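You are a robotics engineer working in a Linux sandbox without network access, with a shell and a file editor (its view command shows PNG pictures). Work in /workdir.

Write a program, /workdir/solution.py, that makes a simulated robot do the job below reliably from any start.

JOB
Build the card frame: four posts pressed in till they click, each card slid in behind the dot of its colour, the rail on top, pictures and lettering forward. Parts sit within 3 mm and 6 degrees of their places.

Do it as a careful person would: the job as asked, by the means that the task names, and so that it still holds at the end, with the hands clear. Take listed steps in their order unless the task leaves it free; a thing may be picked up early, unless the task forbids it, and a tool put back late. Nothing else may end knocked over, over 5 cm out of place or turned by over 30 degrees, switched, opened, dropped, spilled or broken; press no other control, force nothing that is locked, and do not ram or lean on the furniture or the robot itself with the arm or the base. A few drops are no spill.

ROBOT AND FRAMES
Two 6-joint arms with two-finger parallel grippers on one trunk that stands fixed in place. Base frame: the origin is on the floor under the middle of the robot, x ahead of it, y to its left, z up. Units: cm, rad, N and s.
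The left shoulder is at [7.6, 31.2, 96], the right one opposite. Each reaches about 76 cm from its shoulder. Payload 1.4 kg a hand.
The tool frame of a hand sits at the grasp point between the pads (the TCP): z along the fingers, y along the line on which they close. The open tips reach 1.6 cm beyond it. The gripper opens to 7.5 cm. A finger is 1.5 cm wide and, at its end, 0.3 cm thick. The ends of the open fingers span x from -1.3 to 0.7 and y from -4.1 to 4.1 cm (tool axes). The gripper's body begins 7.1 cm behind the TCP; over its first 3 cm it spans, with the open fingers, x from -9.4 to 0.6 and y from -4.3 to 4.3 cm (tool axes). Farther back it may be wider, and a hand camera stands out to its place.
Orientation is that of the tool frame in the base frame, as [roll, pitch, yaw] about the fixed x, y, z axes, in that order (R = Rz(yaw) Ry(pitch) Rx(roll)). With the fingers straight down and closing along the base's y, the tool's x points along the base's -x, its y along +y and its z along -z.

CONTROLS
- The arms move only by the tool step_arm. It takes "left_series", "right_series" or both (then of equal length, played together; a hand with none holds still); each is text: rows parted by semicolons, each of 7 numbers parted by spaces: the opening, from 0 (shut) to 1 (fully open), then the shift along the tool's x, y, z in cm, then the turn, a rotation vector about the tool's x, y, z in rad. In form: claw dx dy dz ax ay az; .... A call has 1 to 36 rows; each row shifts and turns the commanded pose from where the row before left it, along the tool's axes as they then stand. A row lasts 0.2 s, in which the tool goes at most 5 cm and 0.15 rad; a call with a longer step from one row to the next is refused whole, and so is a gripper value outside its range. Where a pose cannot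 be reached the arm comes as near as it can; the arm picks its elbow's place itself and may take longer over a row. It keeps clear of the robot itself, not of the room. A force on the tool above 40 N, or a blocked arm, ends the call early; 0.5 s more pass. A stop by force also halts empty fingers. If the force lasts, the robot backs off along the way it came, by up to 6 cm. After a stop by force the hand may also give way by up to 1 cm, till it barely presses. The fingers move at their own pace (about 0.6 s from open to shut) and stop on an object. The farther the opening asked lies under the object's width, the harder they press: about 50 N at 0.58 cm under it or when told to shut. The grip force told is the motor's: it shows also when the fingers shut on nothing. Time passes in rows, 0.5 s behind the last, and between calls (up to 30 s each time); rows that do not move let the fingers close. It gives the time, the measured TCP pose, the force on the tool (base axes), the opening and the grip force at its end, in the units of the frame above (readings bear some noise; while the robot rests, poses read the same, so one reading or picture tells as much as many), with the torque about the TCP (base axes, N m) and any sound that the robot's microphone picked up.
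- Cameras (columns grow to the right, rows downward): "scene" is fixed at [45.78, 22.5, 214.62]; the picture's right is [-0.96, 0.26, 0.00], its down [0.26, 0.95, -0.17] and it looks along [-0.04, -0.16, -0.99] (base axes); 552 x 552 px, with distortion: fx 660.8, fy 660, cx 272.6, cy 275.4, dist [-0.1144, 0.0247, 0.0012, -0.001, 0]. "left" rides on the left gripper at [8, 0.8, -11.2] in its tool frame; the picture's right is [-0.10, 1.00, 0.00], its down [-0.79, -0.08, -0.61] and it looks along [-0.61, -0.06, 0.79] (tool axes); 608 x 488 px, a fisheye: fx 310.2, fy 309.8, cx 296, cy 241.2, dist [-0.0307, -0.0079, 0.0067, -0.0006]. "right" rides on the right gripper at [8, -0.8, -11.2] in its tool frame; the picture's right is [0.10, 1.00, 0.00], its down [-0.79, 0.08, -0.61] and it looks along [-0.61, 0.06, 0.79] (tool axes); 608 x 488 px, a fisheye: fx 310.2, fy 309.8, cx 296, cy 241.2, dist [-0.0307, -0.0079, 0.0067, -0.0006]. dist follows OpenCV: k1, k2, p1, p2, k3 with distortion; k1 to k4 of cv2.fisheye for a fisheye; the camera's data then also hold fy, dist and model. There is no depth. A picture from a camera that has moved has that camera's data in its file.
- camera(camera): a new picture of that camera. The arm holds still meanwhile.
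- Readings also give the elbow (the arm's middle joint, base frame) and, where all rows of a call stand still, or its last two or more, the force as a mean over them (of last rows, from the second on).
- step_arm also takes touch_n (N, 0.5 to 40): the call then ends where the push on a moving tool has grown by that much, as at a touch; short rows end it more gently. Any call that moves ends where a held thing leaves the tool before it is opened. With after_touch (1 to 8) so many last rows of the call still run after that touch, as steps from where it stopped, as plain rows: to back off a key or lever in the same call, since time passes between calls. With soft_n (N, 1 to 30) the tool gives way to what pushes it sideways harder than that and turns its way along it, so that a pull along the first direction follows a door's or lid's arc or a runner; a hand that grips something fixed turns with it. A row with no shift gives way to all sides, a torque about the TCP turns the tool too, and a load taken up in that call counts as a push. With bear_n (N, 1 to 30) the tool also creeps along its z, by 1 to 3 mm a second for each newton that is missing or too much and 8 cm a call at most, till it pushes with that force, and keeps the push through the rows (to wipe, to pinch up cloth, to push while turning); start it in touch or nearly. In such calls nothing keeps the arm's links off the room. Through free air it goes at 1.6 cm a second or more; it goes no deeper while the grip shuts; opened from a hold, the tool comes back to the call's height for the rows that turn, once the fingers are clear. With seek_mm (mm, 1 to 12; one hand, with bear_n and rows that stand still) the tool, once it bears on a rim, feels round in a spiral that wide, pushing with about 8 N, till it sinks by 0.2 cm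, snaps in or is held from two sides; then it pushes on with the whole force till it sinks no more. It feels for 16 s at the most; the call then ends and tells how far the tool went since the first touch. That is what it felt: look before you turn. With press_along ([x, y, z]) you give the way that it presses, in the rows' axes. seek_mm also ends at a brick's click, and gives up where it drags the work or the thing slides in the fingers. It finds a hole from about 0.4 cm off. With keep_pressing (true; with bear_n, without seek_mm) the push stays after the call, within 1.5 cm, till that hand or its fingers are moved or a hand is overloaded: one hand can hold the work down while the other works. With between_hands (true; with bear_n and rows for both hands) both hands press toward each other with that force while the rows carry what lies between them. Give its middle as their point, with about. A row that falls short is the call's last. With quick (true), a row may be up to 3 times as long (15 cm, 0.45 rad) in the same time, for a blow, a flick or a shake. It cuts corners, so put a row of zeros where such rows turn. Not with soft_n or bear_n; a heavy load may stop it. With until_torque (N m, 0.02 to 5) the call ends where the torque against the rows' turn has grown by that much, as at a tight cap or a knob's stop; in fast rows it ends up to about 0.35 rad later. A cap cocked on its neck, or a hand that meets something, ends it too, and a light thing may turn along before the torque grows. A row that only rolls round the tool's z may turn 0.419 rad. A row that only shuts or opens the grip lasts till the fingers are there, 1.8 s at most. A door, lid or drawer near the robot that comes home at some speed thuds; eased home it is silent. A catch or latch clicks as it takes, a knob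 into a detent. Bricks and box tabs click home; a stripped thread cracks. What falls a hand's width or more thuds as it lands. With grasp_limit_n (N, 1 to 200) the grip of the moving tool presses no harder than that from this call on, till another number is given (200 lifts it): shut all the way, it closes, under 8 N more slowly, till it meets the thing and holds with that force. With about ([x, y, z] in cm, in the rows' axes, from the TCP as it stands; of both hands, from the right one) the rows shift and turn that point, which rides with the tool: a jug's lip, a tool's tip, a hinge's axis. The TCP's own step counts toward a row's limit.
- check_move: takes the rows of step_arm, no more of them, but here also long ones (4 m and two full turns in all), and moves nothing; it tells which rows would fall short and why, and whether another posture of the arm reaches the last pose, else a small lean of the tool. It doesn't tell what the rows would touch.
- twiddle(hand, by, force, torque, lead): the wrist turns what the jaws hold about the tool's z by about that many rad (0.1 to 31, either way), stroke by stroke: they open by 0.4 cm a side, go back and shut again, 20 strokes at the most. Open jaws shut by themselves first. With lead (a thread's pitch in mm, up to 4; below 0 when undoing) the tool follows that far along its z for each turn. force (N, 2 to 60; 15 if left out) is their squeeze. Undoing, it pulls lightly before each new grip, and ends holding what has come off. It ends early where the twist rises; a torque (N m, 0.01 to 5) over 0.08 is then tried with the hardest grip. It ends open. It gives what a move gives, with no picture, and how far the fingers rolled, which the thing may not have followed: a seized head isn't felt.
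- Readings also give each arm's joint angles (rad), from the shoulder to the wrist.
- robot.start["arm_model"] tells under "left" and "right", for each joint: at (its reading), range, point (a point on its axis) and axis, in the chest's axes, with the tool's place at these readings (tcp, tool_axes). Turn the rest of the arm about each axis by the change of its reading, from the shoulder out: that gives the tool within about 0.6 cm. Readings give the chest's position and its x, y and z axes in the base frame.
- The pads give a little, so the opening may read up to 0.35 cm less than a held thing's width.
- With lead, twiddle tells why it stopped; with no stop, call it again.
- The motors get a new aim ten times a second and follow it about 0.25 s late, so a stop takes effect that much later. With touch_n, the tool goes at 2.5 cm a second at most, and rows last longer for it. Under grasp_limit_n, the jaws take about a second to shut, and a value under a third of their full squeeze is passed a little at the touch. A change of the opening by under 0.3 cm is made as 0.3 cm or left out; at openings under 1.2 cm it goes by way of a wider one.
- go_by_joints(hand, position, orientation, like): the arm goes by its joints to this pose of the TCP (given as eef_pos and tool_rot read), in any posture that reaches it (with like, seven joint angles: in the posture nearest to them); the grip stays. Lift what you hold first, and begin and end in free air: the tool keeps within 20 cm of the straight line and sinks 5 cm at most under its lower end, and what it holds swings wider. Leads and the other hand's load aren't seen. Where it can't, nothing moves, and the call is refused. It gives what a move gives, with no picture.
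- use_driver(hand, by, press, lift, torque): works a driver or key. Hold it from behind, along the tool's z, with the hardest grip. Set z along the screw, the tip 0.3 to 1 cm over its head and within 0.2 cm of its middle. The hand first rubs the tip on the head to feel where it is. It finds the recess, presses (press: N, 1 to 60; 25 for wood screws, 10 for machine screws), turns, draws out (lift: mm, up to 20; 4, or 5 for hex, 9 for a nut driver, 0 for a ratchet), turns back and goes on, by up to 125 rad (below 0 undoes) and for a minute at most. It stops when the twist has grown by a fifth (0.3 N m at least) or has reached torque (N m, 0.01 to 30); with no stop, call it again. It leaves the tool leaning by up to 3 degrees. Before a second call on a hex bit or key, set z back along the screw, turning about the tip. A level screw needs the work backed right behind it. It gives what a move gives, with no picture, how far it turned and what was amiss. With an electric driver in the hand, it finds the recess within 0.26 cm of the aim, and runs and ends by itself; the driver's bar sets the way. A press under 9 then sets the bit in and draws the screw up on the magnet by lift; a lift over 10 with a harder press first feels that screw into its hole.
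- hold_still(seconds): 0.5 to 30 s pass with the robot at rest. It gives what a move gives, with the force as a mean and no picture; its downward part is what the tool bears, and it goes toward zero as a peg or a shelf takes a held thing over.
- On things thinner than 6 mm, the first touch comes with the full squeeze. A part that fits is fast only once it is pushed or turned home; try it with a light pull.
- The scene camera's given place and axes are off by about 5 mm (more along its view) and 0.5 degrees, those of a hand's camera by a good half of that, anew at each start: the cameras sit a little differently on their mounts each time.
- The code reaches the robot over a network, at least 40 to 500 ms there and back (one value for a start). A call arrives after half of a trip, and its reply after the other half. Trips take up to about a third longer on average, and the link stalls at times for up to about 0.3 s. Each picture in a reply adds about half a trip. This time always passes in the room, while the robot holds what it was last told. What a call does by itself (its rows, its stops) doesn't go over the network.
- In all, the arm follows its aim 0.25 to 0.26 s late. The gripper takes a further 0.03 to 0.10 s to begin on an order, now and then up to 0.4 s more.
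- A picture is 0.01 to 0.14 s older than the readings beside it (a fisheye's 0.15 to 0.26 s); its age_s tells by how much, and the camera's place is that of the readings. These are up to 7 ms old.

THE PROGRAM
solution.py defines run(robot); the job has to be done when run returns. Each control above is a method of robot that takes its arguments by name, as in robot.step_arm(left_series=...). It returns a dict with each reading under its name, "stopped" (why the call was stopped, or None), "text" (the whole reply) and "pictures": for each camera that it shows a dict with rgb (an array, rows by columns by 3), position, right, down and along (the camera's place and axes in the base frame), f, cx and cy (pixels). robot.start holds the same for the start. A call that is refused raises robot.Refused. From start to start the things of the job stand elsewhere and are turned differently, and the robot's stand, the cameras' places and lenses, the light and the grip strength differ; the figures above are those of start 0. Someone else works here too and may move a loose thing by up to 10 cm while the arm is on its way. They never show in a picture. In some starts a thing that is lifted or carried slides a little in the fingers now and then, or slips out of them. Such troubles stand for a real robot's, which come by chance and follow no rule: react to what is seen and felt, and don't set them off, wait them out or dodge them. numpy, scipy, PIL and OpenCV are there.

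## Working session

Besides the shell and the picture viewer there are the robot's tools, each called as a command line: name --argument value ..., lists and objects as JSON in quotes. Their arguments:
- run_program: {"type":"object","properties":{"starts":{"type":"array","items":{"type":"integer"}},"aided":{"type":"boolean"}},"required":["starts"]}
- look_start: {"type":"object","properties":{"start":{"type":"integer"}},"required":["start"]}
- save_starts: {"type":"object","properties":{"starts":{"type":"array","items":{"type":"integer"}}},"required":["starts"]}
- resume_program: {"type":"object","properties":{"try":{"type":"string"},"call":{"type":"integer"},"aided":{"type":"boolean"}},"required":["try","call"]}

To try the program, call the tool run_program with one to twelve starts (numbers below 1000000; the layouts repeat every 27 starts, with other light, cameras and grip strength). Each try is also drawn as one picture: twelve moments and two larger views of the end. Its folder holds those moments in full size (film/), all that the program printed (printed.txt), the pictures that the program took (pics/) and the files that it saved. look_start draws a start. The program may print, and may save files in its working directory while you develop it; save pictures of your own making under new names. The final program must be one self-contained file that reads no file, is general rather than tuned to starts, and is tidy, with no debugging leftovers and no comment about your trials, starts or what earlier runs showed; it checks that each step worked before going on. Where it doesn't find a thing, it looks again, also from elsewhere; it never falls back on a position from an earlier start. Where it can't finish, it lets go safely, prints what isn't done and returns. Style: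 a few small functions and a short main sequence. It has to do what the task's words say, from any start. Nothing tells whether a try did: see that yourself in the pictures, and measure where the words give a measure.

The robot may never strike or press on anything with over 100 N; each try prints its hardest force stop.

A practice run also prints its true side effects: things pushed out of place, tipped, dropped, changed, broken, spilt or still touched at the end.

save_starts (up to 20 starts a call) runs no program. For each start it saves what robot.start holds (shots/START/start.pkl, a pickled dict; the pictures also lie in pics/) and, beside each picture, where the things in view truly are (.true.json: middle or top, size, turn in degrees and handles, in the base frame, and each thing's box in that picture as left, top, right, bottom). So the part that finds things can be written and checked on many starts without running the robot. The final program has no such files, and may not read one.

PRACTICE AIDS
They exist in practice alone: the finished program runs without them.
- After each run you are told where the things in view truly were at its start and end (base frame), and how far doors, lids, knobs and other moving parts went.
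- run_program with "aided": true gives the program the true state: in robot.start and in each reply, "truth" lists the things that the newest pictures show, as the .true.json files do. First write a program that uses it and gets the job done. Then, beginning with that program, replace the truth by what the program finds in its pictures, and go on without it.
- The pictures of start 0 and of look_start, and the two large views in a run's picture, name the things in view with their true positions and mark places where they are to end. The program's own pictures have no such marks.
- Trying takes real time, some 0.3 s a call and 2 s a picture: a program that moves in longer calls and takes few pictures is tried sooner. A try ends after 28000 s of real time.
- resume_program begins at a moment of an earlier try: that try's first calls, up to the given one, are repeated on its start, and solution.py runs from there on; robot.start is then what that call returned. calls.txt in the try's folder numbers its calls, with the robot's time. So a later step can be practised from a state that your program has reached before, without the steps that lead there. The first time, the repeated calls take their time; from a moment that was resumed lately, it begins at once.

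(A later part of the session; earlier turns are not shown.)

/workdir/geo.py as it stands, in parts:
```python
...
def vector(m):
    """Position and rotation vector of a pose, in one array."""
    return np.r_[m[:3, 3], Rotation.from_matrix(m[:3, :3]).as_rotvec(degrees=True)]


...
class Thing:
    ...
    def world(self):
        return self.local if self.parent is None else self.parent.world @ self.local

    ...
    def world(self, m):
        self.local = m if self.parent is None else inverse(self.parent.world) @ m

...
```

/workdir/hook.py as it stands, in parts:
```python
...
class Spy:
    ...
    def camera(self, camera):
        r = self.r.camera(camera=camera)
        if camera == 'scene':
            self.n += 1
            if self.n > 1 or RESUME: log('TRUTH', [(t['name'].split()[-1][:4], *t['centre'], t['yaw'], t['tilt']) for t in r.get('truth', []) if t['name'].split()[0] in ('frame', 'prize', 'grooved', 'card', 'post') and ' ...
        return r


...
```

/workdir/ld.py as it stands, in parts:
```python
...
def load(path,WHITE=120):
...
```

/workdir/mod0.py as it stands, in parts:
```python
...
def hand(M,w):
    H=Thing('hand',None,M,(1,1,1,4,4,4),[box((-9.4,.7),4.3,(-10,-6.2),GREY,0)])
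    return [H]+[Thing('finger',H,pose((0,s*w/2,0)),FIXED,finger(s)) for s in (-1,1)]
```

run_program --starts '[121,123,124,125,127,130,132,117,122,131,134,119]' --aided true

```text
start 121: the program ran to its end; ended at 463 s after 269 calls; force stops 0; side effects: none; picture: runs/045_start121/film.png
truly, at the start (base frame, cm): frame base middle [47.6, -8.4, 76.1], turned -91.0 degrees; prize card middle [49.5, -39.4, 81.1], turned -97.0 degrees; prize card middle [43.9, -36.2, 81.1], turned -97.0 degrees; prize card middle [37.7, -37.8, 81.1], turned -97.0 degrees; frame rail middle [33.2, -9.3, 75.8], turned -96.0 degrees; grooved post middle [35.5, 19.7, 82.4], turned -98.0 degrees; grooved post middle [45.4, 18.3, 82.4], turned -98.0 degrees; grooved post middle [34.7, 14.2, 82.4], turned -98.0 degrees; grooved post middle [44.6, 12.8, 82.4], turned -98.0 degrees; post holder middle [40.1, 16.2, 76.1], turned -98.0 degrees; card holder middle [43.8, -37.4, 76.3], turned -97.0 degrees; colored pencil middle [64.0, 1.4, 83.3], turned 0.0 degrees; block battery middle [58.5, -23.5, 75.8], turned -90.0 degrees; cased trading card middle [61.0, 12.5, 75.3], turned -90.0 degrees; battery tester test button middle [62.7, -14.0, 77.8], slid to -0.0 (shut 0.0, open 0.3); cased trading card middle [61.0, 21.0, 75.3], turned -91.0 degrees
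truly, at the end (base frame, cm): frame base middle [43.6, -8.8, 76.1], turned -107.0 degrees; prize card middle [46.0, -0.8, 82.3], turned -107.0 degrees; prize card middle [43.6, -8.8, 82.3], turned -107.0 degrees; prize card middle [41.1, -16.9, 82.3], turned -107.0 degrees; frame rail middle [43.5, -8.7, 88.5], turned -107.0 degrees; grooved post middle [44.8, -4.8, 82.5], turned -107.0 degrees; grooved post middle [39.9, -20.8, 82.5], turned -107.0 degrees; grooved post middle [42.4, -12.8, 82.5], turned -107.0 degrees; grooved post middle [47.2, 3.3, 82.5], turned -107.0 degrees; card holder middle [43.8, -37.4, 76.3], turned -97.0 degrees; plastic drawer tag middle [57.0, -41.0, 75.3], turned -90.0 degrees; plastic drawer tag middle [57.0, -33.0, 75.3], turned -90.0 degrees; post holder middle [40.0, 16.2, 76.1], turned -98.0 degrees; quarter coin middle [59.3, -53.4, 75.5], turned 4.0 degrees; tag printer print button middle [62.4, -44.8, 78.8], slid to -0.0 (shut 0.0, open 0.3)
truly, parts that move: battery tester test button slides from 0 (shut) to 3 (open) mm: -0 at the start, -0 to -0 on the way, -0 at the end; tag printer print button slides from 0 (shut) to 3 (open) mm: -0 at the start, -0 to -0 on the way, -0 at the end; tag printer clear button slides from 0 (shut) to 3 (open) mm: -0 at the start, -0 to -0 on the way, -0 at the end; tag printer m button slides from 0 (shut) to 3 (open) mm: -0 at the start, -0 to -0 on the way, -0 at the end; tag printer r button slides from 0 (shut) to 3 (open) mm: -0 at the start, -0 to -0 on the way, -0 at the end; tag printer s button slides from 0 (shut) to 3 (open) mm: -0 at the start, -0 to -0 on the way, -0 at the end; tag printer o button slides from 0 (shut) to 3 (open) mm: -0 at the start, -0 to -0 on the way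, -0 at the end

start 123: the program ran to its end; ended at 664 s after 343 calls; force stops 0; side effects: none; picture: runs/045_start123/film.png
truly, at the start (base frame, cm): frame base middle [52.7, -3.9, 76.1], turned -80.0 degrees; prize card middle [52.9, -28.9, 81.1], turned -65.0 degrees; prize card middle [46.5, -29.3, 81.1], turned -65.0 degrees; prize card middle [42.0, -34.0, 81.1], turned -65.0 degrees; frame rail middle [39.8, -1.5, 75.8], turned -82.0 degrees; grooved post middle [42.0, 29.1, 82.4], turned -112.0 degrees; grooved post middle [51.3, 25.3, 82.4], turned -112.0 degrees; grooved post middle [39.9, 23.9, 82.4], turned -112.0 degrees; grooved post middle [49.1, 20.1, 82.4], turned -112.0 degrees; post holder middle [45.6, 24.6, 76.1], turned -112.0 degrees; card holder middle [47.0, -30.4, 76.3], turned -65.0 degrees; cased trading card middle [66.0, 17.5, 75.3], turned -90.0 degrees; block battery middle [63.5, -18.5, 75.8], turned -90.0 degrees; cased trading card middle [66.0, 26.0, 75.3], turned -91.0 degrees; colored pencil middle [69.0, 6.4, 83.3], turned 0.0 degrees; plastic drawer tag middle [62.0, -28.0, 75.3], turned -90.0 degrees
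truly, at the end (base frame, cm): frame base middle [39.3, -8.1, 76.1], turned -87.0 degrees; prize card middle [38.8, 0.2, 82.3], turned -87.0 degrees; prize card middle [39.3, -8.2, 82.3], turned -87.0 degrees; prize card middle [39.8, -16.5, 82.3], turned -87.0 degrees; frame rail middle [39.3, -8.1, 88.5], turned -87.0 degrees; grooved post middle [39.1, -3.9, 82.5], turned -86.0 degrees; grooved post middle [39.6, -12.3, 82.5], turned 93.0 degrees; grooved post middle [38.6, 4.5, 82.5], turned -87.0 degrees; grooved post middle [40.0, -20.7, 82.5], turned -86.0 degrees; card holder middle [44.7, -31.5, 76.3], turned -89.0 degrees; post holder middle [45.6, 24.6, 76.1], turned -112.0 degrees
truly, parts that move: battery tester test button slides from 0 (shut) to 3 (open) mm: -0 at the start, -0 to -0 on the way, -0 at the end; tag printer clear button slides from 0 (shut) to 3 (open) mm: -0 at the start, -0 to -0 on the way, -0 at the end; paint mixer run button slides from 0 (shut) to 3 (open) mm: -0 at the start, -0 to -0 on the way, -0 at the end; tag printer print button slides from 0 (shut) to 3 (open) mm: -0 at the start, -0 to -0 on the way, -0 at the end; tag printer r button slides from 0 (shut) to 3 (open) mm: -0 at the start, -0 to -0 on the way, -0 at the end; tag printer o button slides from 0 (shut) to 3 (open) mm: -0 at the start, -0 to -0 on the way, -0 at the end; tag printer s button slides from 0 (shut) to 3 (open) mm: -0 at the start, -0 to -0 on the way, -0 at the end; heat press power switch turns from 0 (shut) to 50 (open) degrees: -0 at the start, -0 to -0 on the way, -0 at the end

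start 124: the program ran to its end; ended at 618 s after 321 calls; force stops 0; side effects: none; picture: runs/045_start124/film.png
truly, at the start (base frame, cm): frame base middle [51.9, 2.5, 76.1], turned 104.0 degrees; prize card middle [55.8, -26.4, 81.1], turned -86.0 degrees; prize card middle [49.7, -24.4, 81.1], turned -86.0 degrees; prize card middle [43.8, -27.2, 81.1], turned -86.0 degrees; frame rail middle [38.6, -0.7, 75.8], turned -83.0 degrees; grooved post middle [43.4, 30.0, 82.4], turned -72.0 degrees; grooved post middle [52.8, 33.1, 82.4], turned -72.0 degrees; grooved post middle [45.1, 24.7, 82.4], turned -72.0 degrees; grooved post middle [54.6, 27.8, 82.4], turned -72.0 degrees; card holder middle [49.7, -25.6, 76.3], turned -86.0 degrees; post holder middle [49.0, 28.9, 76.1], turned -72.0 degrees; quarter coin middle [64.3, -43.4, 75.5], turned 4.0 degrees; plastic drawer tag middle [62.0, -31.0, 75.3], turned -90.0 degrees; quarter coin middle [64.3, -47.0, 75.5], turned -174.0 degrees; nickel coin middle [64.3, -50.6, 75.5], turned -3.0 degrees; tag printer print button middle [67.4, -34.8, 78.8], slid to -0.0 (shut 0.0, open 0.3)
truly, at the end (base frame, cm): frame base middle [38.2, -2.0, 76.1], turned 89.0 degrees; prize card middle [37.9, -10.4, 82.3], turned 89.0 degrees; prize card middle [38.1, -2.0, 82.3], turned 89.0 degrees; prize card middle [38.4, 6.5, 82.3], turned 88.0 degrees; frame rail middle [38.2, -1.9, 88.5], turned 89.0 degrees; grooved post middle [38.3, 2.2, 82.5], turned -92.0 degrees; grooved post middle [38.0, -6.2, 82.5], turned -91.0 degrees; grooved post middle [38.5, 10.6, 82.5], turned -92.0 degrees; grooved post middle [37.8, -14.6, 82.5], turned -91.0 degrees; card holder middle [46.6, -25.4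, 76.3], turned -68.0 degrees; post holder middle [49.0, 28.9, 76.1], turned -72.0 degrees
truly, parts that move: tag printer print button slides from 0 (shut) to 3 (open) mm: -0 at the start, -0 to -0 on the way, -0 at the end; tag printer clear button slides from 0 (shut) to 3 (open) mm: -0 at the start, -0 to -0 on the way, -0 at the end; battery tester test button slides from 0 (shut) to 3 (open) mm: -0 at the start, -0 to -0 on the way, -0 at the end; paint mixer run button slides from 0 (shut) to 3 (open) mm: -0 at the start, -0 to -0 on the way, -0 at the end; mixer cup turns from 0 (shut) to 360 (open) degrees: 0 at the start, 0 to 0 on the way, 0 at the end; card scanner scan button slides from 0 (shut) to 3 (open) mm: -0 at the start, -0 to -0 on the way, -0 at the end; tag printer r button slides from 0 (shut) to 3 (open) mm: -0 at the start, -0 to -0 on the way, -0 at the end; tag printer o button slides from 0 (shut) to 3 (open) mm: -0 at the start, -0 to -0 on the way, -0 at the end

start 125: the program ran to its end; ended at 467 s after 289 calls; force stops 0; side effects: none; picture: runs/045_start125/film.png
truly, at the start (base frame, cm): frame base middle [49.3, -9.8, 76.1], turned -90.0 degrees; prize card middle [48.0, -34.5, 81.1], turned -88.0 degrees; prize card middle [42.0, -32.3, 81.1], turned -88.0 degrees; prize card middle [36.0, -34.9, 81.1], turned -88.0 degrees; frame rail middle [37.9, -3.3, 75.8], turned -78.0 degrees; grooved post middle [32.9, 22.2, 82.4], turned -89.0 degrees; grooved post middle [42.9, 22.4, 82.4], turned -89.0 degrees; grooved post middle [33.0, 16.6, 82.4], turned -89.0 degrees; grooved post middle [43.0, 16.8, 82.4], turned -89.0 degrees; card holder middle [42.0, -33.5, 76.3], turned -88.0 degrees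; block battery middle [58.5, -23.5, 75.8], turned -90.0 degrees; battery tester test button middle [62.7, -14.0, 77.8], slid to -0.0 (shut 0.0, open 0.3); post holder middle [38.0, 19.5, 76.1], turned -89.0 degrees; colored pencil middle [64.0, 1.4, 83.3], turned 0.0 degrees; colored pencil middle [66.5, -2.9, 83.3], turned 0.0 degrees; plastic drawer tag middle [57.0, -33.0, 75.3], turned -90.0 degrees
truly, at the end (base frame, cm): frame base middle [33.1, -2.5, 76.1], turned -92.0 degrees; prize card middle [33.3, 5.8, 82.3], turned -92.0 degrees; prize card middle [33.2, -2.4, 82.3], turned -92.0 degrees; prize card middle [32.9, -10.9, 82.3], turned -91.0 degrees; frame rail middle [33.2, -2.6, 88.5], turned -92.0 degrees; grooved post middle [33.5, 10.1, 82.5], turned -92.0 degrees; grooved post middle [33.2, 1.7, 82.5], turned -92.0 degrees; grooved post middle [33.0, -6.7, 82.5], turned -92.0 degrees; grooved post middle [32.7, -15.1, 82.5], turned -92.0 degrees; card holder middle [42.0, -33.5, 76.3], turned -88.0 degrees; post holder middle [37.9, 19.5, 76.1], turned -89.0 degrees; plastic drawer tag middle [57.0, -41.0, 75.3], turned -90.0 degrees
truly, parts that move: battery tester test button slides from 0 (shut) to 3 (open) mm: -0 at the start, -0 to -0 on the way, -0 at the end; paint mixer run button slides from 0 (shut) to 3 (open) mm: -0 at the start, -0 to -0 on the way, -0 at the end; heat press power switch turns from 0 (shut) to 50 (open) degrees: -0 at the start, -0 to -0 on the way, -0 at the end; tag printer clear button slides from 0 (shut) to 3 (open) mm: -0 at the start, -0 to -0 on the way, -0 at the end; tag printer print button slides from 0 (shut) to 3 (open) mm: -0 at the start, -0 to -0 on the way, -0 at the end; tag printer m button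 slides from 0 (shut) to 3 (open) mm: -0 at the start, -0 to -0 on the way, -0 at the end; tag printer o button slides from 0 (shut) to 3 (open) mm: -0 at the start, -0 to -0 on the way, -0 at the end; tag printer r button slides from 0 (shut) to 3 (open) mm: -0 at the start, -0 to -0 on the way, -0 at the end

start 127: the program ran to its end; ended at 553 s after 351 calls; force stops 0; side effects: none; picture: runs/045_start127/film.png
truly, at the start (base frame, cm): frame base middle [51.3, -4.3, 76.1], turned -91.0 degrees; prize card middle [54.6, -31.4, 81.1], turned -89.0 degrees; prize card middle [48.5, -29.1, 81.1], turned -89.0 degrees; prize card middle [42.6, -31.6, 81.1], turned -89.0 degrees; frame rail middle [43.4, 0.5, 75.8], turned -96.0 degrees; grooved post middle [44.8, 28.2, 82.4], turned -92.0 degrees; grooved post middle [54.8, 27.9, 82.4], turned -92.0 degrees; grooved post middle [44.7, 22.6, 82.4], turned -92.0 degrees; grooved post middle [54.6, 22.3, 82.4], turned -92.0 degrees; card holder middle [48.6, -30.3, 76.3], turned -89.0 degrees; post holder middle [49.7, 25.3, 76.1], turned -92.0 degrees; block battery middle [63.5, -18.5, 75.8], turned -90.0 degrees; plastic drawer tag middle [62.0, -28.0, 75.3], turned -90.0 degrees; battery tester test button middle [67.7, -9.0, 77.8], slid to -0.0 (shut 0.0, open 0.3)
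truly, at the end (base frame, cm): frame base middle [42.3, -5.2, 76.1], turned -90.0 degrees; prize card middle [42.4, 3.1, 82.3], turned -90.0 degrees; prize card middle [42.3, -5.2, 82.3], turned -90.0 degrees; prize card middle [42.3, -13.5, 82.3], turned -90.0 degrees; frame rail middle [42.4, -5.2, 88.5], turned -90.0 degrees; grooved post middle [42.3, -9.4, 82.5], turned -90.0 degrees; grooved post middle [42.3, -17.8, 82.5], turned -90.0 degrees; grooved post middle [42.3, 7.4, 82.5], turned -90.0 degrees; grooved post middle [42.3, -1.0, 82.5], turned -90.0 degrees; card holder middle [48.0, -30.6, 76.3], turned -107.0 degrees; post holder middle [49.7, 25.3, 76.1], turned -92.0 degrees
truly, parts that move: battery tester test button slides from 0 (shut) to 3 (open) mm: -0 at the start, -0 to -0 on the way, -0 at the end; tag printer clear button slides from 0 (shut) to 3 (open) mm: -0 at the start, -0 to -0 on the way, -0 at the end; paint mixer run button slides from 0 (shut) to 3 (open) mm: -0 at the start, -0 to -0 on the way, -0 at the end; mixer cup turns from 0 (shut) to 360 (open) degrees: 0 at the start, 0 to 0 on the way, 0 at the end; card scanner scan button slides from 0 (shut) to 3 (open) mm: -0 at the start, -0 to -0 on the way, -0 at the end; tag printer print button slides from 0 (shut) to 3 (open) mm: -0 at the start, -0 to -0 on the way, -0 at the end; tag printer r button slides from 0 (shut) to 3 (open) mm: -0 at the start, -0 to -0 on the way, -0 at the end; tag printer o button slides from 0 (shut) to 3 (open) mm: -0 at the start, -0 to -0 on the way, -0 at the end
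Setback: the rail is not where it was

start 130: the program ran to its end; ended at 511 s after 315 calls; force stops 0; side effects: none; picture: runs/045_start130/film.png
truly, at the start (base frame, cm): frame base middle [49.0, -2.7, 76.1], turned -92.0 degrees; prize card middle [49.7, -32.1, 81.1], turned -83.0 degrees; prize card middle [43.4, -30.5, 81.1], turned -83.0 degrees; prize card middle [37.7, -33.6, 81.1], turned -83.0 degrees; frame rail middle [36.1, 0.0, 75.8], turned -95.0 degrees; grooved post middle [33.1, 26.2, 82.4], turned -91.0 degrees; grooved post middle [43.1, 26.0, 82.4], turned -91.0 degrees; grooved post middle [33.0, 20.6, 82.4], turned -91.0 degrees; grooved post middle [43.0, 20.4, 82.4], turned -91.0 degrees; post holder middle [38.0, 23.3, 76.1], turned -91.0 degrees; card holder middle [43.6, -31.7, 76.3], turned -83.0 degrees; block battery middle [58.5, -18.5, 75.8], turned -90.0 degrees; battery tester test button middle [62.7, -9.0, 77.8], slid to -0.0 (shut 0.0, open 0.3); plastic drawer tag middle [57.0, -28.0, 75.3], turned -90.0 degrees; colored pencil middle [64.0, 6.4, 83.3], turned 0.0 degrees; colored pencil middle [66.5, 2.1, 83.3], turned 0.0 degrees
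truly, at the end (base frame, cm): frame base middle [33.4, 0.5, 76.1], turned -89.0 degrees; prize card middle [33.2, 8.8, 82.3], turned -89.0 degrees; prize card middle [33.4, 0.6, 82.3], turned -89.0 degrees; prize card middle [33.6, -7.8, 82.3], turned -89.0 degrees; frame rail middle [33.4, 0.5, 88.5], turned -89.0 degrees; grooved post middle [33.3, 4.7, 82.5], turned -89.0 degrees; grooved post middle [33.5, -3.7, 82.5], turned -89.0 degrees; grooved post middle [33.2, 13.1, 82.5], turned -89.0 degrees; grooved post middle [33.7, -12.1, 82.5], turned -89.0 degrees; card holder middle [43.6, -31.7, 76.3], turned -83.0 degrees; post holder middle [38.0, 23.3, 76.1], turned -91.0 degrees; plastic drawer tag middle [57.0, -36.0, 75.3], turned -90.0 degrees; quarter coin middle [59.3, -48.4, 75.5], turned 4.0 degrees; quarter coin middle [59.3, -52.0, 75.5], turned -174.0 degrees; nickel coin middle [59.3, -55.6, 75.5], turned -3.0 degrees; tag printer print button middle [62.4, -39.8, 78.8], slid to -0.0 (shut 0.0, open 0.3)
truly, parts that move: battery tester test button slides from 0 (shut) to 3 (open) mm: -0 at the start, -0 to -0 on the way, -0 at the end; tag printer clear button slides from 0 (shut) to 3 (open) mm: -0 at the start, -0 to -0 on the way, -0 at the end; tag printer print button slides from 0 (shut) to 3 (open) mm: -0 at the start, -0 to -0 on the way, -0 at the end; paint mixer run button slides from 0 (shut) to 3 (open) mm: -0 at the start, -0 to -0 on the way, -0 at the end; tag printer o button slides from 0 (shut) to 3 (open) mm: -0 at the start, -0 to -0 on the way, -0 at the end; tag printer r button slides from 0 (shut) to 3 (open) mm: -0 at the start, -0 to -0 on the way, -0 at the end; tag printer s button slides from 0 (shut) to 3 (open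) mm: -0 at the start, -0 to -0 on the way, -0 at the end

start 132: the program ran to its end; ended at 462 s after 282 calls; force stops 0; side effects: none; picture: runs/045_start132/film.png
truly, at the start (base frame, cm): frame base middle [42.9, -13.5, 76.1], turned -102.0 degrees; prize card middle [45.9, -40.6, 81.1], turned -93.0 degrees; prize card middle [40.0, -37.9, 81.1], turned -93.0 degrees; prize card middle [33.9, -40.0, 81.1], turned -93.0 degrees; frame rail middle [30.0, -9.4, 75.8], turned -81.0 degrees; grooved post middle [33.8, 15.6, 82.4], turned -84.0 degrees; grooved post middle [43.7, 16.7, 82.4], turned -84.0 degrees; grooved post middle [34.4, 10.1, 82.4], turned -84.0 degrees; grooved post middle [44.3, 11.1, 82.4], turned -84.0 degrees; card holder middle [40.0, -39.1, 76.3], turned -93.0 degrees; block battery middle [53.5, -28.5, 75.8], turned -90.0 degrees; battery tester test button middle [57.7, -19.0, 77.8], slid to -0.0 (shut 0.0, open 0.3); plastic drawer tag middle [52.0, -38.0, 75.3], turned -90.0 degrees; block battery middle [58.5, -28.5, 75.8], turned -90.0 degrees; tag printer clear button middle [57.4, -38.2, 78.8], slid to -0.0 (shut 0.0, open 0.3); transfer coaster middle [56.5, 43.0, 76.0], turned -3.0 degrees
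truly, at the end (base frame, cm): frame base middle [42.9, -13.5, 76.1], turned -102.0 degrees; prize card middle [44.6, -5.3, 82.3], turned -102.0 degrees; prize card middle [42.9, -13.4, 82.3], turned -102.0 degrees; prize card middle [41.1, -21.7, 82.3], turned -102.0 degrees; frame rail middle [42.9, -13.6, 88.5], turned -102.0 degrees; grooved post middle [42.0, -17.6, 82.5], turned -101.0 degrees; grooved post middle [40.3, -25.9, 82.5], turned -102.0 degrees; grooved post middle [43.8, -9.4, 82.5], turned -102.0 degrees; grooved post middle [45.5, -1.2, 82.5], turned -102.0 degrees; card holder middle [40.0, -39.1, 76.3], turned -93.0 degrees; plastic drawer tag middle [52.0, -46.0, 75.3], turned -90.0 degrees; plastic drawer tag middle [52.0, -38.0, 75.3], turned -90.0 degrees; tag printer print button middle [57.4, -49.8, 78.8], slid to -0.0 (shut 0.0, open 0.3); quarter coin middle [54.3, -58.4, 75.5], turned 4.0 degrees; tag printer clear button middle [57.4, -38.2, 78.8], slid to -0.0 (shut 0.0, open 0.3); transfer coaster middle [56.5, 43.0, 76.0], turned -3.0 degrees
truly, parts that move: battery tester test button slides from 0 (shut) to 3 (open) mm: -0 at the start, -0 to -0 on the way, -0 at the end; tag printer clear button slides from 0 (shut) to 3 (open) mm: -0 at the start, -0 to -0 on the way, -0 at the end; tag printer print button slides from 0 (shut) to 3 (open) mm: -0 at the start, -0 to -0 on the way, -0 at the end; tag printer s button slides from 0 (shut) to 3 (open) mm: -0 at the start, -0 to -0 on the way, -0 at the end; card scanner scan button slides from 0 (shut) to 3 (open) mm: -0 at the start, -0 to -0 on the way, -0 at the end; tag printer m button slides from 0 (shut) to 3 (open) mm: -0 at the start, -0 to -0 on the way, -0 at the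 end; tag printer o button slides from 0 (shut) to 3 (open) mm: -0 at the start, -0 to -0 on the way, -0 at the end; tag printer r button slides from 0 (shut) to 3 (open) mm: -0 at the start, -0 to -0 on the way, -0 at the end
Setback: the right arm was stopped (out of reach)

start 117: the program ran to its end; ended at 654 s after 386 calls; force stops 0; side effects: none; picture: runs/045_start117/film.png
truly, at the start (base frame, cm): frame base middle [56.4, -2.5, 76.1], turned -85.0 degrees; prize card middle [60.1, -27.5, 81.1], turned -85.0 degrees; prize card middle [53.9, -25.6, 81.1], turned -85.0 degrees; prize card middle [48.1, -28.5, 81.1], turned -85.0 degrees; frame rail middle [45.7, -3.1, 75.8], turned -102.0 degrees; grooved post middle [43.9, 25.3, 82.4], turned -95.0 degrees; grooved post middle [53.9, 24.4, 82.4], turned -95.0 degrees; grooved post middle [43.4, 19.7, 82.4], turned -95.0 degrees; grooved post middle [53.3, 18.8, 82.4], turned -95.0 degrees; card holder middle [54.0, -26.8, 76.3], turned -85.0 degrees; post holder middle [48.6, 22.0, 76.1], turned -95.0 degrees; block battery middle [68.5, -18.5, 75.8], turned -90.0 degrees
truly, at the end (base frame, cm): frame base middle [43.1, -4.7, 76.1], turned -91.0 degrees; prize card middle [43.3, 3.8, 82.3], turned -91.0 degrees; prize card middle [43.1, -4.7, 82.3], turned -91.0 degrees; prize card middle [42.9, -13.0, 82.3], turned -91.0 degrees; frame rail middle [43.1, -4.6, 88.5], turned -91.0 degrees; grooved post middle [43.2, -0.5, 82.5], turned -91.0 degrees; grooved post middle [43.0, -8.9, 82.5], turned -91.0 degrees; grooved post middle [43.5, 7.9, 82.5], turned -92.0 degrees; grooved post middle [42.8, -17.2, 82.5], turned -91.0 degrees; card holder middle [52.0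, -29.1, 76.3], turned -107.0 degrees; post holder middle [48.6, 22.0, 76.1], turned -95.0 degrees
truly, parts that move: battery tester test button slides from 0 (shut) to 3 (open) mm: -0 at the start, -0 to -0 on the way, -0 at the end; card scanner scan button slides from 0 (shut) to 3 (open) mm: -0 at the start, -0 to -0 on the way, -0 at the end; heat press power switch turns from 0 (shut) to 50 (open) degrees: -0 at the start, -0 to -0 on the way, -0 at the end; tag printer clear button slides from 0 (shut) to 3 (open) mm: -0 at the start, -0 to -0 on the way, -0 at the end; tag printer print button slides from 0 (shut) to 3 (open) mm: -0 at the start, -0 to -0 on the way, -0 at the end; tag printer o button slides from 0 (shut) to 3 (open) mm: -0 at the start, -0 to -0 on the way, -0 at the end; tag printer r button slides from 0 (shut) to 3 (open) mm: -0 at the start, -0 to -0 on the way, -0 at the end; tag printer m button slides from 0 (shut) to 3 (open) mm: -0 at the start, -0 to -0 on the way, -0 at the end

start 122: the program ran to its end; ended at 600 s after 363 calls; force stops 0; side effects: none; picture: runs/045_start122/film.png
truly, at the start (base frame, cm): frame base middle [52.5, 1.1, 76.1], turned -103.0 degrees; prize card middle [53.3, -27.3, 81.1], turned -87.0 degrees; prize card middle [47.2, -25.1, 81.1], turned -87.0 degrees; prize card middle [41.3, -27.8, 81.1], turned -87.0 degrees; frame rail middle [40.9, -0.1, 75.8], turned -87.0 degrees; grooved post middle [43.7, 33.5, 82.4], turned -109.0 degrees; grooved post middle [53.1, 30.2, 82.4], turned -109.0 degrees; grooved post middle [41.9, 28.2, 82.4], turned -109.0 degrees; grooved post middle [51.3, 24.9, 82.4], turned -109.0 degrees; card holder middle [47.3, -26.3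, 76.3], turned -87.0 degrees; post holder middle [47.5, 29.2, 76.1], turned -109.0 degrees; block battery middle [63.5, -13.5, 75.8], turned -90.0 degrees; plastic drawer tag middle [62.0, -23.0, 75.3], turned -90.0 degrees; tag printer clear button middle [67.4, -23.2, 78.8], slid to -0.0 (shut 0.0, open 0.3); plastic drawer tag middle [62.0, -31.0, 75.3], turned -90.0 degrees; battery tester test button middle [67.7, -4.0, 77.8], slid to -0.0 (shut 0.0, open 0.3)
truly, at the end (base frame, cm): frame base middle [42.1, -3.0, 76.1], turned -95.0 degrees; prize card middle [42.8, 5.4, 82.3], turned -94.0 degrees; prize card middle [42.1, -3.0, 82.3], turned -95.0 degrees; prize card middle [41.4, -11.5, 82.3], turned -95.0 degrees; frame rail middle [42.1, -3.0, 88.5], turned -95.0 degrees; grooved post middle [41.0, -15.6, 82.5], turned -95.0 degrees; grooved post middle [43.1, 9.5, 82.5], turned -95.0 degrees; grooved post middle [41.7, -7.2, 82.5], turned -94.0 degrees; grooved post middle [42.4, 1.1, 82.5], turned -95.0 degrees; post holder middle [47.5, 29.2, 76.1], turned -109.0 degrees; card holder middle [46.4, -27.3, 76.3], turned -105.0 degrees
truly, parts that move: tag printer clear button slides from 0 (shut) to 3 (open) mm: -0 at the start, -0 to -0 on the way, -0 at the end; battery tester test button slides from 0 (shut) to 3 (open) mm: -0 at the start, -0 to -0 on the way, -0 at the end; paint mixer run button slides from 0 (shut) to 3 (open) mm: -0 at the start, -0 to -0 on the way, -0 at the end; mixer cup turns from 0 (shut) to 360 (open) degrees: 0 at the start, 0 to 0 on the way, 0 at the end; tag printer print button slides from 0 (shut) to 3 (open) mm: -0 at the start, -0 to -0 on the way, -0 at the end; tag printer r button slides from 0 (shut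) to 3 (open) mm: -0 at the start, -0 to -0 on the way, -0 at the end; tag printer s button slides from 0 (shut) to 3 (open) mm: -0 at the start, -0 to -0 on the way, -0 at the end; tag printer t button slides from 0 (shut) to 3 (open) mm: -0 at the start, -0 to -0 on the way, -0 at the end

start 131: the program ran to its end; ended at 604 s after 325 calls; force stops 0; side effects: none; picture: runs/045_start131/film.png
truly, at the start (base frame, cm): frame base middle [58.9, 1.7, 76.1], turned -102.0 degrees; prize card middle [57.5, -26.3, 81.1], turned -93.0 degrees; prize card middle [51.6, -23.5, 81.1], turned -93.0 degrees; prize card middle [45.5, -25.6, 81.1], turned -93.0 degrees; frame rail middle [47.3, 4.9, 75.8], turned -97.0 degrees; grooved post middle [44.4, 29.6, 82.4], turned -86.0 degrees; grooved post middle [54.3, 30.3, 82.4], turned -86.0 degrees; grooved post middle [44.8, 24.0, 82.4], turned -86.0 degrees; grooved post middle [54.7, 24.8, 82.4], turned -86.0 degrees; card holder middle [51.6, -24.7, 76.3], turned -93.0 degrees; post holder middle [49.6, 27.2, 76.1], turned -86.0 degrees; block battery middle [68.5, -13.5, 75.8], turned -90.0 degrees; plastic drawer tag middle [67.0, -23.0, 75.3], turned -90.0 degrees
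truly, at the end (base frame, cm): frame base middle [44.0, -0.6, 76.1], turned -93.0 degrees; prize card middle [44.4, 7.8, 82.3], turned -92.0 degrees; prize card middle [44.1, -0.6, 82.3], turned -93.0 degrees; prize card middle [43.7, -9.0, 82.3], turned -93.0 degrees; frame rail middle [44.1, -0.6, 88.5], turned -93.0 degrees; grooved post middle [44.2, 3.6, 82.5], turned -93.0 degrees; grooved post middle [43.8, -4.8, 82.5], turned -92.0 degrees; grooved post middle [44.6, 12.0, 82.5], turned -93.0 degrees; grooved post middle [43.5, -13.2, 82.5], turned -92.0 degrees; post holder middle [49.5, 27.2, 76.1], turned -86.0 degrees; card holder middle [49.2, -24.9, 76.3], turned -106.0 degrees
truly, parts that move: battery tester test button slides from 0 (shut) to 3 (open) mm: -0 at the start, -0 to -0 on the way, -0 at the end; paint mixer run button slides from 0 (shut) to 3 (open) mm: -0 at the start, -0 to -0 on the way, -0 at the end; tag printer clear button slides from 0 (shut) to 3 (open) mm: -0 at the start, -0 to -0 on the way, -0 at the end; tag printer print button slides from 0 (shut) to 3 (open) mm: -0 at the start, -0 to -0 on the way, -0 at the end; tag printer o button slides from 0 (shut) to 3 (open) mm: -0 at the start, -0 to -0 on the way, -0 at the end; tag printer r button slides from 0 (shut) to 3 (open) mm: -0 at the start, -0 to -0 on the way, -0 at the end; tag printer s button slides from 0 (shut) to 3 (open) mm: -0 at the start, -0 to -0 on the way, -0 at the end; tag printer m button slides from 0 (shut) to 3 (open) mm: -0 at the start, -0 to -0 on the way, -0 at the end

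start 134: the program ran to its end; ended at 482 s after 282 calls; force stops 0; side effects: none; picture: runs/045_start134/film.png
truly, at the start (base frame, cm): frame base middle [53.3, -9.5, 76.1], turned -75.0 degrees; prize card middle [54.9, -36.5, 81.1], turned -81.0 degrees; prize card middle [48.6, -35.2, 81.1], turned -81.0 degrees; prize card middle [43.1, -38.5, 81.1], turned -81.0 degrees; frame rail middle [38.1, -10.6, 75.8], turned -93.0 degrees; grooved post middle [45.0, 24.2, 82.4], turned -118.0 degrees; grooved post middle [53.8, 19.5, 82.4], turned -118.0 degrees; grooved post middle [42.4, 19.2, 82.4], turned -118.0 degrees; grooved post middle [51.2, 14.6, 82.4], turned -118.0 degrees; card holder middle [48.8, -36.3, 76.3], turned -81.0 degrees; block battery middle [63.5, -23.5, 75.8], turned -90.0 degrees; plastic drawer tag middle [62.0, -33.0, 75.3], turned -90.0 degrees; post holder middle [48.1, 19.4, 76.1], turned -118.0 degrees; battery tester test button middle [67.7, -14.0, 77.8], slid to -0.0 (shut 0.0, open 0.3); tag printer clear button middle [67.4, -33.2, 78.8], slid to -0.0 (shut 0.0, open 0.3); plastic drawer tag middle [62.0, -41.0, 75.3], turned -90.0 degrees
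truly, at the end (base frame, cm): frame base middle [37.9, -11.3, 76.1], turned -90.0 degrees; prize card middle [38.0, -2.9, 82.3], turned -91.0 degrees; prize card middle [37.9, -11.2, 82.3], turned -90.0 degrees; prize card middle [37.9, -19.7, 82.3], turned -91.0 degrees; frame rail middle [37.9, -11.2, 88.5], turned -90.0 degrees; grooved post middle [38.0, 1.3, 82.5], turned -90.0 degrees; grooved post middle [37.9, -15.5, 82.5], turned -90.0 degrees; grooved post middle [37.9, -7.1, 82.5], turned 90.0 degrees; grooved post middle [37.8, -23.9, 82.5], turned -90.0 degrees; card holder middle [48.8, -36.3, 76.3], turned -81.0 degrees; post holder middle [48.1, 19.3, 76.1], turned -118.0 degrees
truly, parts that move: battery tester test button slides from 0 (shut) to 3 (open) mm: -0 at the start, -0 to -0 on the way, -0 at the end; tag printer clear button slides from 0 (shut) to 3 (open) mm: -0 at the start, -0 to -0 on the way, -0 at the end; paint mixer run button slides from 0 (shut) to 3 (open) mm: -0 at the start, -0 to -0 on the way, -0 at the end; tag printer print button slides from 0 (shut) to 3 (open) mm: -0 at the start, -0 to -0 on the way, -0 at the end; tag printer o button slides from 0 (shut) to 3 (open) mm: -0 at the start, -0 to -0 on the way, -0 at the end; tag printer r button slides from 0 (shut) to 3 (open) mm: -0 at the start, -0 to -0 on the way, -0 at the end

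start 119: the program ran to its end; ended at 445 s after 262 calls; force stops 0; side effects: none; picture: runs/045_start119/film.png
truly, at the start (base frame, cm): frame base middle [49.0, -14.8, 76.1], turned -93.0 degrees; prize card middle [48.0, -41.2, 81.1], turned -96.0 degrees; prize card middle [42.2, -38.2, 81.1], turned -96.0 degrees; prize card middle [36.0, -39.9, 81.1], turned -96.0 degrees; frame rail middle [41.0, -12.2, 75.8], turned -93.0 degrees; grooved post middle [38.1, 13.8, 82.4], turned -64.0 degrees; grooved post middle [47.1, 18.1, 82.4], turned -64.0 degrees; grooved post middle [40.5, 8.8, 82.4], turned -64.0 degrees; grooved post middle [49.5, 13.1, 82.4], turned -64.0 degrees; card holder middle [42.1, -39.4, 76.3], turned -96.0 degrees; transfer coaster middle [61.5, 43.0, 76.0], turned -3.0 degrees; post holder middle [43.8, 13.5, 76.1], turned -64.0 degrees; block battery middle [58.5, -28.5, 75.8], turned -90.0 degrees; transfer coaster middle [61.5, 43.0, 75.3], turned 3.0 degrees; battery tester test button middle [62.7, -19.0, 77.8], slid to -0.0 (shut 0.0, open 0.3); colored pencil middle [64.0, -3.6, 83.3], turned 0.0 degrees
truly, at the end (base frame, cm): frame base middle [47.9, -16.4, 76.1], turned -94.0 degrees; prize card middle [48.6, -8.0, 82.3], turned -94.0 degrees; prize card middle [47.9, -16.4, 82.3], turned -94.0 degrees; prize card middle [47.3, -24.8, 82.3], turned -94.0 degrees; frame rail middle [47.9, -16.4, 88.5], turned -94.0 degrees; grooved post middle [47.6, -20.6, 82.5], turned -94.0 degrees; grooved post middle [46.9, -28.9, 82.5], turned -94.0 degrees; grooved post middle [48.2, -12.2, 82.5], turned -95.0 degrees; grooved post middle [48.9, -3.8, 82.5], turned -95.0 degrees; card holder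 middle [42.1, -39.4, 76.3], turned -96.0 degrees; plastic drawer tag middle [57.0, -46.0, 75.3], turned -90.0 degrees; plastic drawer tag middle [57.0, -38.0, 75.3], turned -90.0 degrees; tag printer print button middle [62.4, -49.8, 78.8], slid to -0.0 (shut 0.0, open 0.3)
truly, parts that move: battery tester test button slides from 0 (shut) to 3 (open) mm: -0 at the start, -0 to -0 on the way, -0 at the end; tag printer print button slides from 0 (shut) to 3 (open) mm: -0 at the start, -0 to -0 on the way, -0 at the end; tag printer clear button slides from 0 (shut) to 3 (open) mm: -0 at the start, -0 to -0 on the way, -0 at the end; card scanner scan button slides from 0 (shut) to 3 (open) mm: -0 at the start, -0 to -0 on the way, -0 at the end; tag printer m button slides from 0 (shut) to 3 (open) mm: -0 at the start, -0 to -0 on the way, -0 at the end; tag printer o button slides from 0 (shut) to 3 (open) mm: -0 at the start, -0 to -0 on the way, -0 at the end; tag printer r button slides from 0 (shut) to 3 (open) mm: -0 at the start, -0 to -0 on the way, -0 at the end
```

```bash
cd /workdir && python3 sm.py 045 | cut -c1-520; grep -h -B6 -A3 "SETBACK" runs/045_start132/log.txt | cut -c1-260; rm -rf runs/0[012]*/pics runs/0[012]*/film
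```

```text
runs/045_start117 | P-4.2 l p15:. press30 | ASIDE rail | DRAG base | P-12.6 l p0:. | P4.2 l p6:. | P12.6 l p23:. | DRAG base | DRAG card | RELAY. | G-8.4 l p17:....... z-0.08 t481 | B8.4 r p3:. z-0.00 t527 | R0.0 r p3:.. z-0.03 t583 | RAIL-0.0 l p4: h.58.. z0.04 t639
runs/045_start119 | P-4.2 r p2:. | P4.2 r p6:.. | P-12.6 l p8:. | P12.6 r p19:.. | DRAG base | R-0.0 r p3:. z-0.13 t294 | B8.4 r p5:. z-0.04 t341 | G-8.4 r p7:. z-0.07 t389 | RAIL0.0 r p15:. z-0.02 t431
runs/045_start121 | P4.2 r p4:. | P-12.6 l p1:. | P-4.2 l p8:. | DRAG base | P12.6 l p20:. | B8.4 r p0:. z-0.12 t294 | R-0.0 r p1:. z-0.14 t343 | G-8.4 r p8:.. z-0.14 t399 | RAIL0.0 r p0:.. z-0.03 t448
runs/045_start122 | P-4.2 l p4:. | ASIDE rail | DRAG base | P-12.6 l p0:. | P4.2 l p4:.. | P12.6 l p16:. | DRAG card | RELAY. | G-8.4 l p10:.. z-0.03 t396 | B8.4 r p2:...... z-0.09 t483 | R0.0 r p3:. z-0.03 t526 | RAIL0.0 l p3:.. z0.05 t586
runs/045_start123 | P-4.2 l p9:. | ASIDE rail | DRAG base | P-12.6 l p0:. | P4.2 l p5:.. | P12.6 l p23:.. | DRAG base | DRAG card | R-0.0 r p1:. z0.03 t458 | B8.4 r p1:. z-0.06 t508 | G-8.4 r p2:.... z-0.16 t588 | RAIL0.0 l p5:.. z0.05 t647
runs/045_start124 | P4.2 l p3:.. | ASIDE rail | DRAG base | P12.6 l p0:. | P-4.2 l p1:. | P-12.6 l p8:. | DRAG card | RELAY. | B8.4 l p1:. z-0.07 t438 | R-0.0 r p2:. z-0.07 t492 | G-8.4 r p2:. z-0.04 t548 | RAIL-0.0 l p0:. z0.03 t602
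runs/045_start125 | P4.2 r p8:. | ASIDE rail | DRAG base | P-12.6 l p0:. press30 | P-4.2 l p0:.. | P12.6 l p4:. | R0.0 r p1:. z-0.05 t314 | B8.4 r p1:.. z-0.04 t363 | G-8.4 r p3:. z-0.13 t405 | RAIL0.0 l p0:.. z0.05 t453
runs/045_start127 | P-4.2 l p6:.. | ASIDE rail | DRAG base | P-12.6 l p0:. | P4.2 l p6:.. | P12.6 l p25:. | DRAG card | B8.4 r p3:.. z-0.02 t341 | R0.0 r p3:. z-0.00 t385 | G-8.4 r p18:..... z-0.10 t462 | RAIL0.0 l p4: | SETBACK the rail is not where it was | RAIL0.0 l p7:.. z0.02 t539
runs/045_start130 | P-4.2 l p5:. | P-12.6 l p1:. | ASIDE rail | DRAG base | P4.2 l p0:.. | P12.6 l p3:. | R0.0 r p2:... z-0.08 t338 | B8.4 r p3:... z-0.02 t399 | G-8.4 r p7:.. z-0.13 t457 | RAIL0.0 l p0:. z0.05 t497
runs/045_start131 | P-4.2 l p14:. | ASIDE rail | DRAG base | P-12.6 l p0:. | P4.2 l p4:. | P12.6 l p16:. | DRAG card | RELAY. | G-8.4 l p35:.. z-0.08 t431 | B8.4 r p1:. z-0.04 t481 | R0.0 r p4:. z-0.02 t529 | RAIL0.0 l p3: h.58. h.59. z0.03 t588
runs/045_start132 | P-4.2 r p1:. | P-12.6 l p3:. | P4.2 r p5:. press30 | P12.6 r p19:.. | SETBACK the right arm was stopped (out of reach) | P12.6 r p2: press30 | R-0.0 r p1:.. z-0.11 t299 | B8.4 r p3:. z-0.04 t344 | G-8.4 r p3:.. z-0.08 t403 | RAIL0.0 r p0:. z0.00 t448
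runs/045_start134 | P-4.2 l p19:. | ASIDE rail | DRAG base | P-12.6 l p0:. | P4.2 l p16:. | P12.6 r p19:. | R-0.0 r p3:.. z-0.02 t325 | B8.4 r p4:.. z0.03 t381 | G-8.4 r p8:. z-0.08 t427 | RAIL0.0 l p10:. z0.04 t469
seen [-0.02 -0.02  0.42 -0.02 -0.02  0.42] [ -0.01   0.43   7.94 100.34 100.56 -42.16]
press 12 [-0.61  0.14 -0.28  0.09  1.18  0.05] [2.9 1.2 8.9]
TEXT ["right hand out of reach, approached as far as the arm can: row 4 (row 4: the arm would meet the robot's body; short by 0.6 cm and 0.017 rad)"]
look 35 r t213 0.90 738 post 0.94 63 s0.95 jump [ 0.59 -0.12  0.53 -0.98 -1.34  0.16]
look 36 l t190 0.88 1003 post 0.82 44 s0.83 jump [-0.01 -0.   -0.02 -0.01 -0.02  0.  ]
TEXT ["right hand out of reach, approached as far as the arm can: row 2 (row 2: the arm would meet the robot's body; short by 1.5 cm and 0.052 rad)"]
SETBACK the right arm was stopped (out of reach)
KEEP state_216.pkl
TRUTH [('base', 42.9, -13.5, 76.1, -102.0, 0), ('card', 45.9, -40.6, 81.1, -93.0, 0), ('card', 40.0, -37.9, 81.1, -93.0, 0), ('card', 33.9, -40.0, 81.1, -93.0, 0), ('rail', 30.0, -9.4, 75.8, -81.0, 0), ('post', 42.0, -17.6, 82.5, -101.0, 0), ('post', 40.3, -25
look 37 None t0 0.90 1515
```

```bash
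cd /workdir && grep -n -A32 "TASK a post 12.6" runs/045_start132/log.txt | cut -c1-190 | grep -v TRUTH | head -64; grep -l "robot's body" runs/0[34]*/log.txt; ls runs/045_start132/film
```

```text
85:TASK a post 12.6 right 18.659260985830507 [  0.     0.2    8.   100.84 100.84 -41.77] t 159.3
86-look 26 r t169 0.86 324 post 0.86 156 s0.87 jump [-0.2  -0.06 -0.08 -0.91  0.24  0.38]
87-miss [ 0.03 -0.42 -0.34 -1.68  1.23  0.49]
88-look 27 r t172 0.86 371 post 0.88 164 s0.88 jump [ 0.37 -0.09  0.19  0.24 -0.02 -0.08]
89-miss [-0.09 -0.   -0.14  0.08  0.12  0.02]
90-width 1.62
91-look 28 r t177 0.88 251 jump [ 0.01 -0.09  0.08  0.03 -0.16 -0.03]
92-grasp off [ 0.14 -0.01 -0.03 -0.23 -0.06 -0.09]
93-look 29 r t186 0.91 776 base 0.95 148 s0.93 post 0.94 59 s0.94 jump [-0.04  0.32 -0.21  0.03  0.18 -0.04]
94-look 30 l t190 0.88 1078 base 0.97 201 s0.91 post 0.88 45 s0.88 jump [ 0.03 -0.08 -0.12 -0.   -0.29 -0.22]
95-in hand [ -0.01   0.43   7.93 100.48 100.6  -42.12]
96-hover [0. 0.] [0.   0.2  1.73 0.   0.2  1.73]
97-hover [0. 0.] [0.11 0.08 1.5  0.11 0.08 1.5 ]
98-hover [0. 0.] [0.14 0.01 1.48 0.14 0.01 1.48]
99-sunk [0.05 0.11 1.   0.05 0.11 1.  ] [-6.  -0.8  7.7]
100-look 31 r t201 0.91 752 base 0.96 137 s0.96 post 0.95 59 s0.96 jump [ 0.07 -0.16  0.05  0.04 -0.03 -0.25]
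101-look 32 l t190 0.89 1056 base 0.97 195 s0.91 post 0.93 37 s0.94 jump [-0.04  0.    0.01 -0.   -0.06  0.02]
102-seen [0.19 0.18 1.05 0.19 0.18 1.05] [ -0.01   0.44   7.93 100.29 100.4  -42.27]
103-hover [-0.11 -0.11] [-0.1  -0.14  1.56 -0.1  -0.14  1.56]
104-sunk [-0.06 -0.07  0.54 -0.06 -0.07  0.54] [-0.6 -0.1  0.9]
105-look 33 r t207 0.91 776 base 0.95 149 s0.95 post 0.95 63 s0.95 jump [ 0.03 -0.04 -0.12 -0.06 -0.03 -0.1 ]
106-look 34 l t190 0.89 1032 base 0.96 189 s0.91 post 0.85 42 s0.86 jump [ 0.03 -0.01 -0.01 -0.    0.02 -0.01]
107-seen [-0.02 -0.02  0.42 -0.02 -0.02  0.42] [ -0.01   0.43   7.94 100.34 100.56 -42.16]
108-press 12 [-0.61  0.14 -0.28  0.09  1.18  0.05] [2.9 1.2 8.9]
109-TEXT ["right hand out of reach, approached as far as the arm can: row 4 (row 4: the arm would meet the robot's body; short by 0.6 cm and 0.017 rad)"]
110-look 35 r t213 0.90 738 post 0.94 63 s0.95 jump [ 0.59 -0.12  0.53 -0.98 -1.34  0.16]
111-look 36 l t190 0.88 1003 post 0.82 44 s0.83 jump [-0.01 -0.   -0.02 -0.01 -0.02  0.  ]
112-TEXT ["right hand out of reach, approached as far as the arm can: row 2 (row 2: the arm would meet the robot's body; short by 1.5 cm and 0.052 rad)"]
113-SETBACK the right arm was stopped (out of reach)
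114-KEEP state_216.pkl
116-look 37 None t0 0.90 1515
117-KEEP state_225.pkl
--
119:TASK a post 12.6 right 2.5 [ -0.2   0.    8.    0.  155.    0. ] t 225.1
120-look 38 r t228 0.90 788 post 0.90 106 s0.91 jump [-0.07  0.04 -0.13  0.14  0.05  0.15]
121-miss [-0.01 -0.12  0.28  0.11  0.04  0.26]
122-look 39 r t232 0.89 562 post 0.90 100 s0.90 jump [ 0.05  0.08  0.01 -0.01  0.03 -0.02]
123-miss [ 0.12  0.02 -0.06 -0.26 -0.15  0.06]
124-width 1.9
125-look 40 r t237 0.85 484 jump [-0.09 -0.01 -0.02 -0.01 -0.24 -0.25]
126-grasp off [-0.04 -0.02  0.13  0.26 -0.05 -0.07]
127-press 12 [-0.3  -0.13 -0.19 -0.4   0.59  0.01] [ 1.9  0.6 10.6]
128-press 18 [-0.42 -0.27 -0.33 -0.46  0.81 -0.05] [ 3.5 -0.2 13.7]
129-press 24 [-0.78 -0.35 -0.61 -0.47  1.49 -0.19] [ 1.8  1.3 18.1]
130-TEXT ['heard: snap']
131-press 30 [-0.95 -0.38 -0.89 -0.49  1.92 -0.05] [ 3.5  0.7 20.2]
132-KEEP state_250.pkl
133-KEEP state_250.pkl
134-TASK the red card -0.0 right 1.1621085970237088 [   0.3    -0.      8.2  -178.46    0.     23.49] t 250.3
135-look 41 r t253 0.86 671 card 0.83 94 s0.82 jump [-0.07  0.28  0.16  0.41  0.58  0.18]
136-miss [0.11 0.09 0.63 0.51 0.36 1.05]
137-look 42 r t256 0.86 518 card 0.80 91 s0.79 jump [ 0.12 -0.05 -0.06  0.11  0.11  0.04]
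138-miss [-0.02  0.03  0.02  0.26 -0.09 -0.1 ]
139-width 0.61
140-look 43 r t262 0.82 454 jump [ 0.06 -0.07 -0.01 -0.05  0.1  -0.27]
141-grasp off [ 0.04 -0.    0.02 -0.12 -0.22  0.08]
142-look 44 r t268 0.85 651 base 0.96 100 s0.93 card 0.72 102 s0.72 jump [-0.02 -0.27 -0.05  0.4  -0.18 -0.21]
143-look 45 l t271 0.86 1207 base 0.93 234 s0.86 card 0.82 99 s0.83 jump [-0.14 -0.04  0.05  0.14 -0.1  -0.21]
144-in hand [  0.26  -0.     8.08 178.4    0.06 -23.58]
145-hover [0.04 0.01] [-0.04  0.06 11.99 -0.04  0.07 11.99]
146-sunk [-0.08 -0.1  10.69 -0.08 -0.08 10.7 ] [-0.1 -0.2  1.2]
147-sunk [-0.11 -0.03 10.4  -0.11 -0.01 10.4 ] [1.2 0.1 6.5]
148-look 46 r t279 0.85 639 base 0.97 108 s0.94 card 0.72 96 s0.71 jump [-0.04 -0.01  0.04 -0.17 -0.09 -0.14]
149-look 47 l t271 0.87 1197 base 0.94 233 s0.87 card 0.83 106 s0.84 jump [-0.02 -0.05  0.06  0.07  0.07  0.08]
runs/030_start21/log.txt
runs/033_start21/log.txt
runs/045_start132/log.txt
00_0s.png
01_20s.png
02_44s.png
03_74s.png
04_96s.png
05_122s.png
06_157s.png
07_201s.png
08_238s.png
09_315s.png
10_390s.png
11_462s.png
```

```bash
cd /workdir && grep -h -B12 -A3 "robot's body" runs/033_start21/log.txt | cut -c1-200 | grep -vE "^(hover|miss)" | head -24; python3 - <<'EOF'
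from ld import *
for n in (33,34):
    b=load('runs/045_start132/%03d.pkl'%n); print(n, vector(b.hand.world), b.d['q'], b.camera.world[:3,3])
EOF
cp runs/045_start132/film/07_201s.png v/a.png
```

```text
sunk [0.06 0.14 0.86 0.06 0.14 0.86] [-2.7 -0.8  6.6]
look 33 r t214 0.89 478 base 0.93 96 s0.92 post 0.89 64 s0.89 jump [ 0.05 -0.09  0.17 -0.05 -0.16 -0.21]
look 34 l t203 0.91 972 base 0.96 217 s0.91 post 0.93 56 s0.94 jump [-0.01  0.03 -0.01 -0.05 -0.03 -0.02]
seen [0.17 0.17 1.04 0.17 0.17 1.04] [ -0.     0.2    7.81 -94.39  94.28  48.97]
sunk [0.   0.01 0.61 0.   0.01 0.61] [-1.   0.1  0.9]
look 35 r t221 0.89 507 base 0.93 109 s0.92 post 0.90 65 s0.90 jump [ 0.   -0.02 -0.01  0.04  0.05  0.01]
look 36 l t203 0.92 972 base 0.96 216 s0.91 post 0.93 63 s0.93 jump [ 0.01 -0.01  0.01  0.02  0.03  0.02]
seen [ 0.02 -0.    0.6   0.02 -0.    0.6 ] [ -0.01   0.2    7.81 -94.4   94.18  49.01]
press 12 [-0.41 -0.09 -0.18 -0.01  0.88  0.14] [3.  0.3 7.7]
TEXT ["right hand out of reach, approached as far as the arm can: row 4 (row 4: the arm would meet the robot's body; short by 0.3 cm and 0.017 rad)"]
TEXT ["right hand out of reach, approached as far as the arm can: row 1 (row 1: the arm would meet the robot's body; short by 1.7 cm and 0.07 rad)"]
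SETBACK the right arm was stopped (out of reach)
KEEP state_229.pkl
TRUTH [('base', 40.9, -13.8, 76.1, -95.0, 0), ('card', 45.2, -41.0, 81.1, -103.0, 0), ('card', 39.9, -37.3, 81.1, -103.0, 0), ('card', 33.5, -38.3, 81.1, -103.0, 0), ('rail', 29.7, -12.8, 75.8, -95.0,
33 [ 39.17 -24.61  85.55  14.06 133.85  -6.38] [  15.98   -7.04   59.51 -101.65  -20.31  -19.71] [ 25.83 -22.51  87.82]
34 [ 39.57  -2.74  95.8   48.64 132.56 -17.62] [-44.64  21.48   0.02 -59.71   2.8    5.55] [30.05  6.72 99.16]
```

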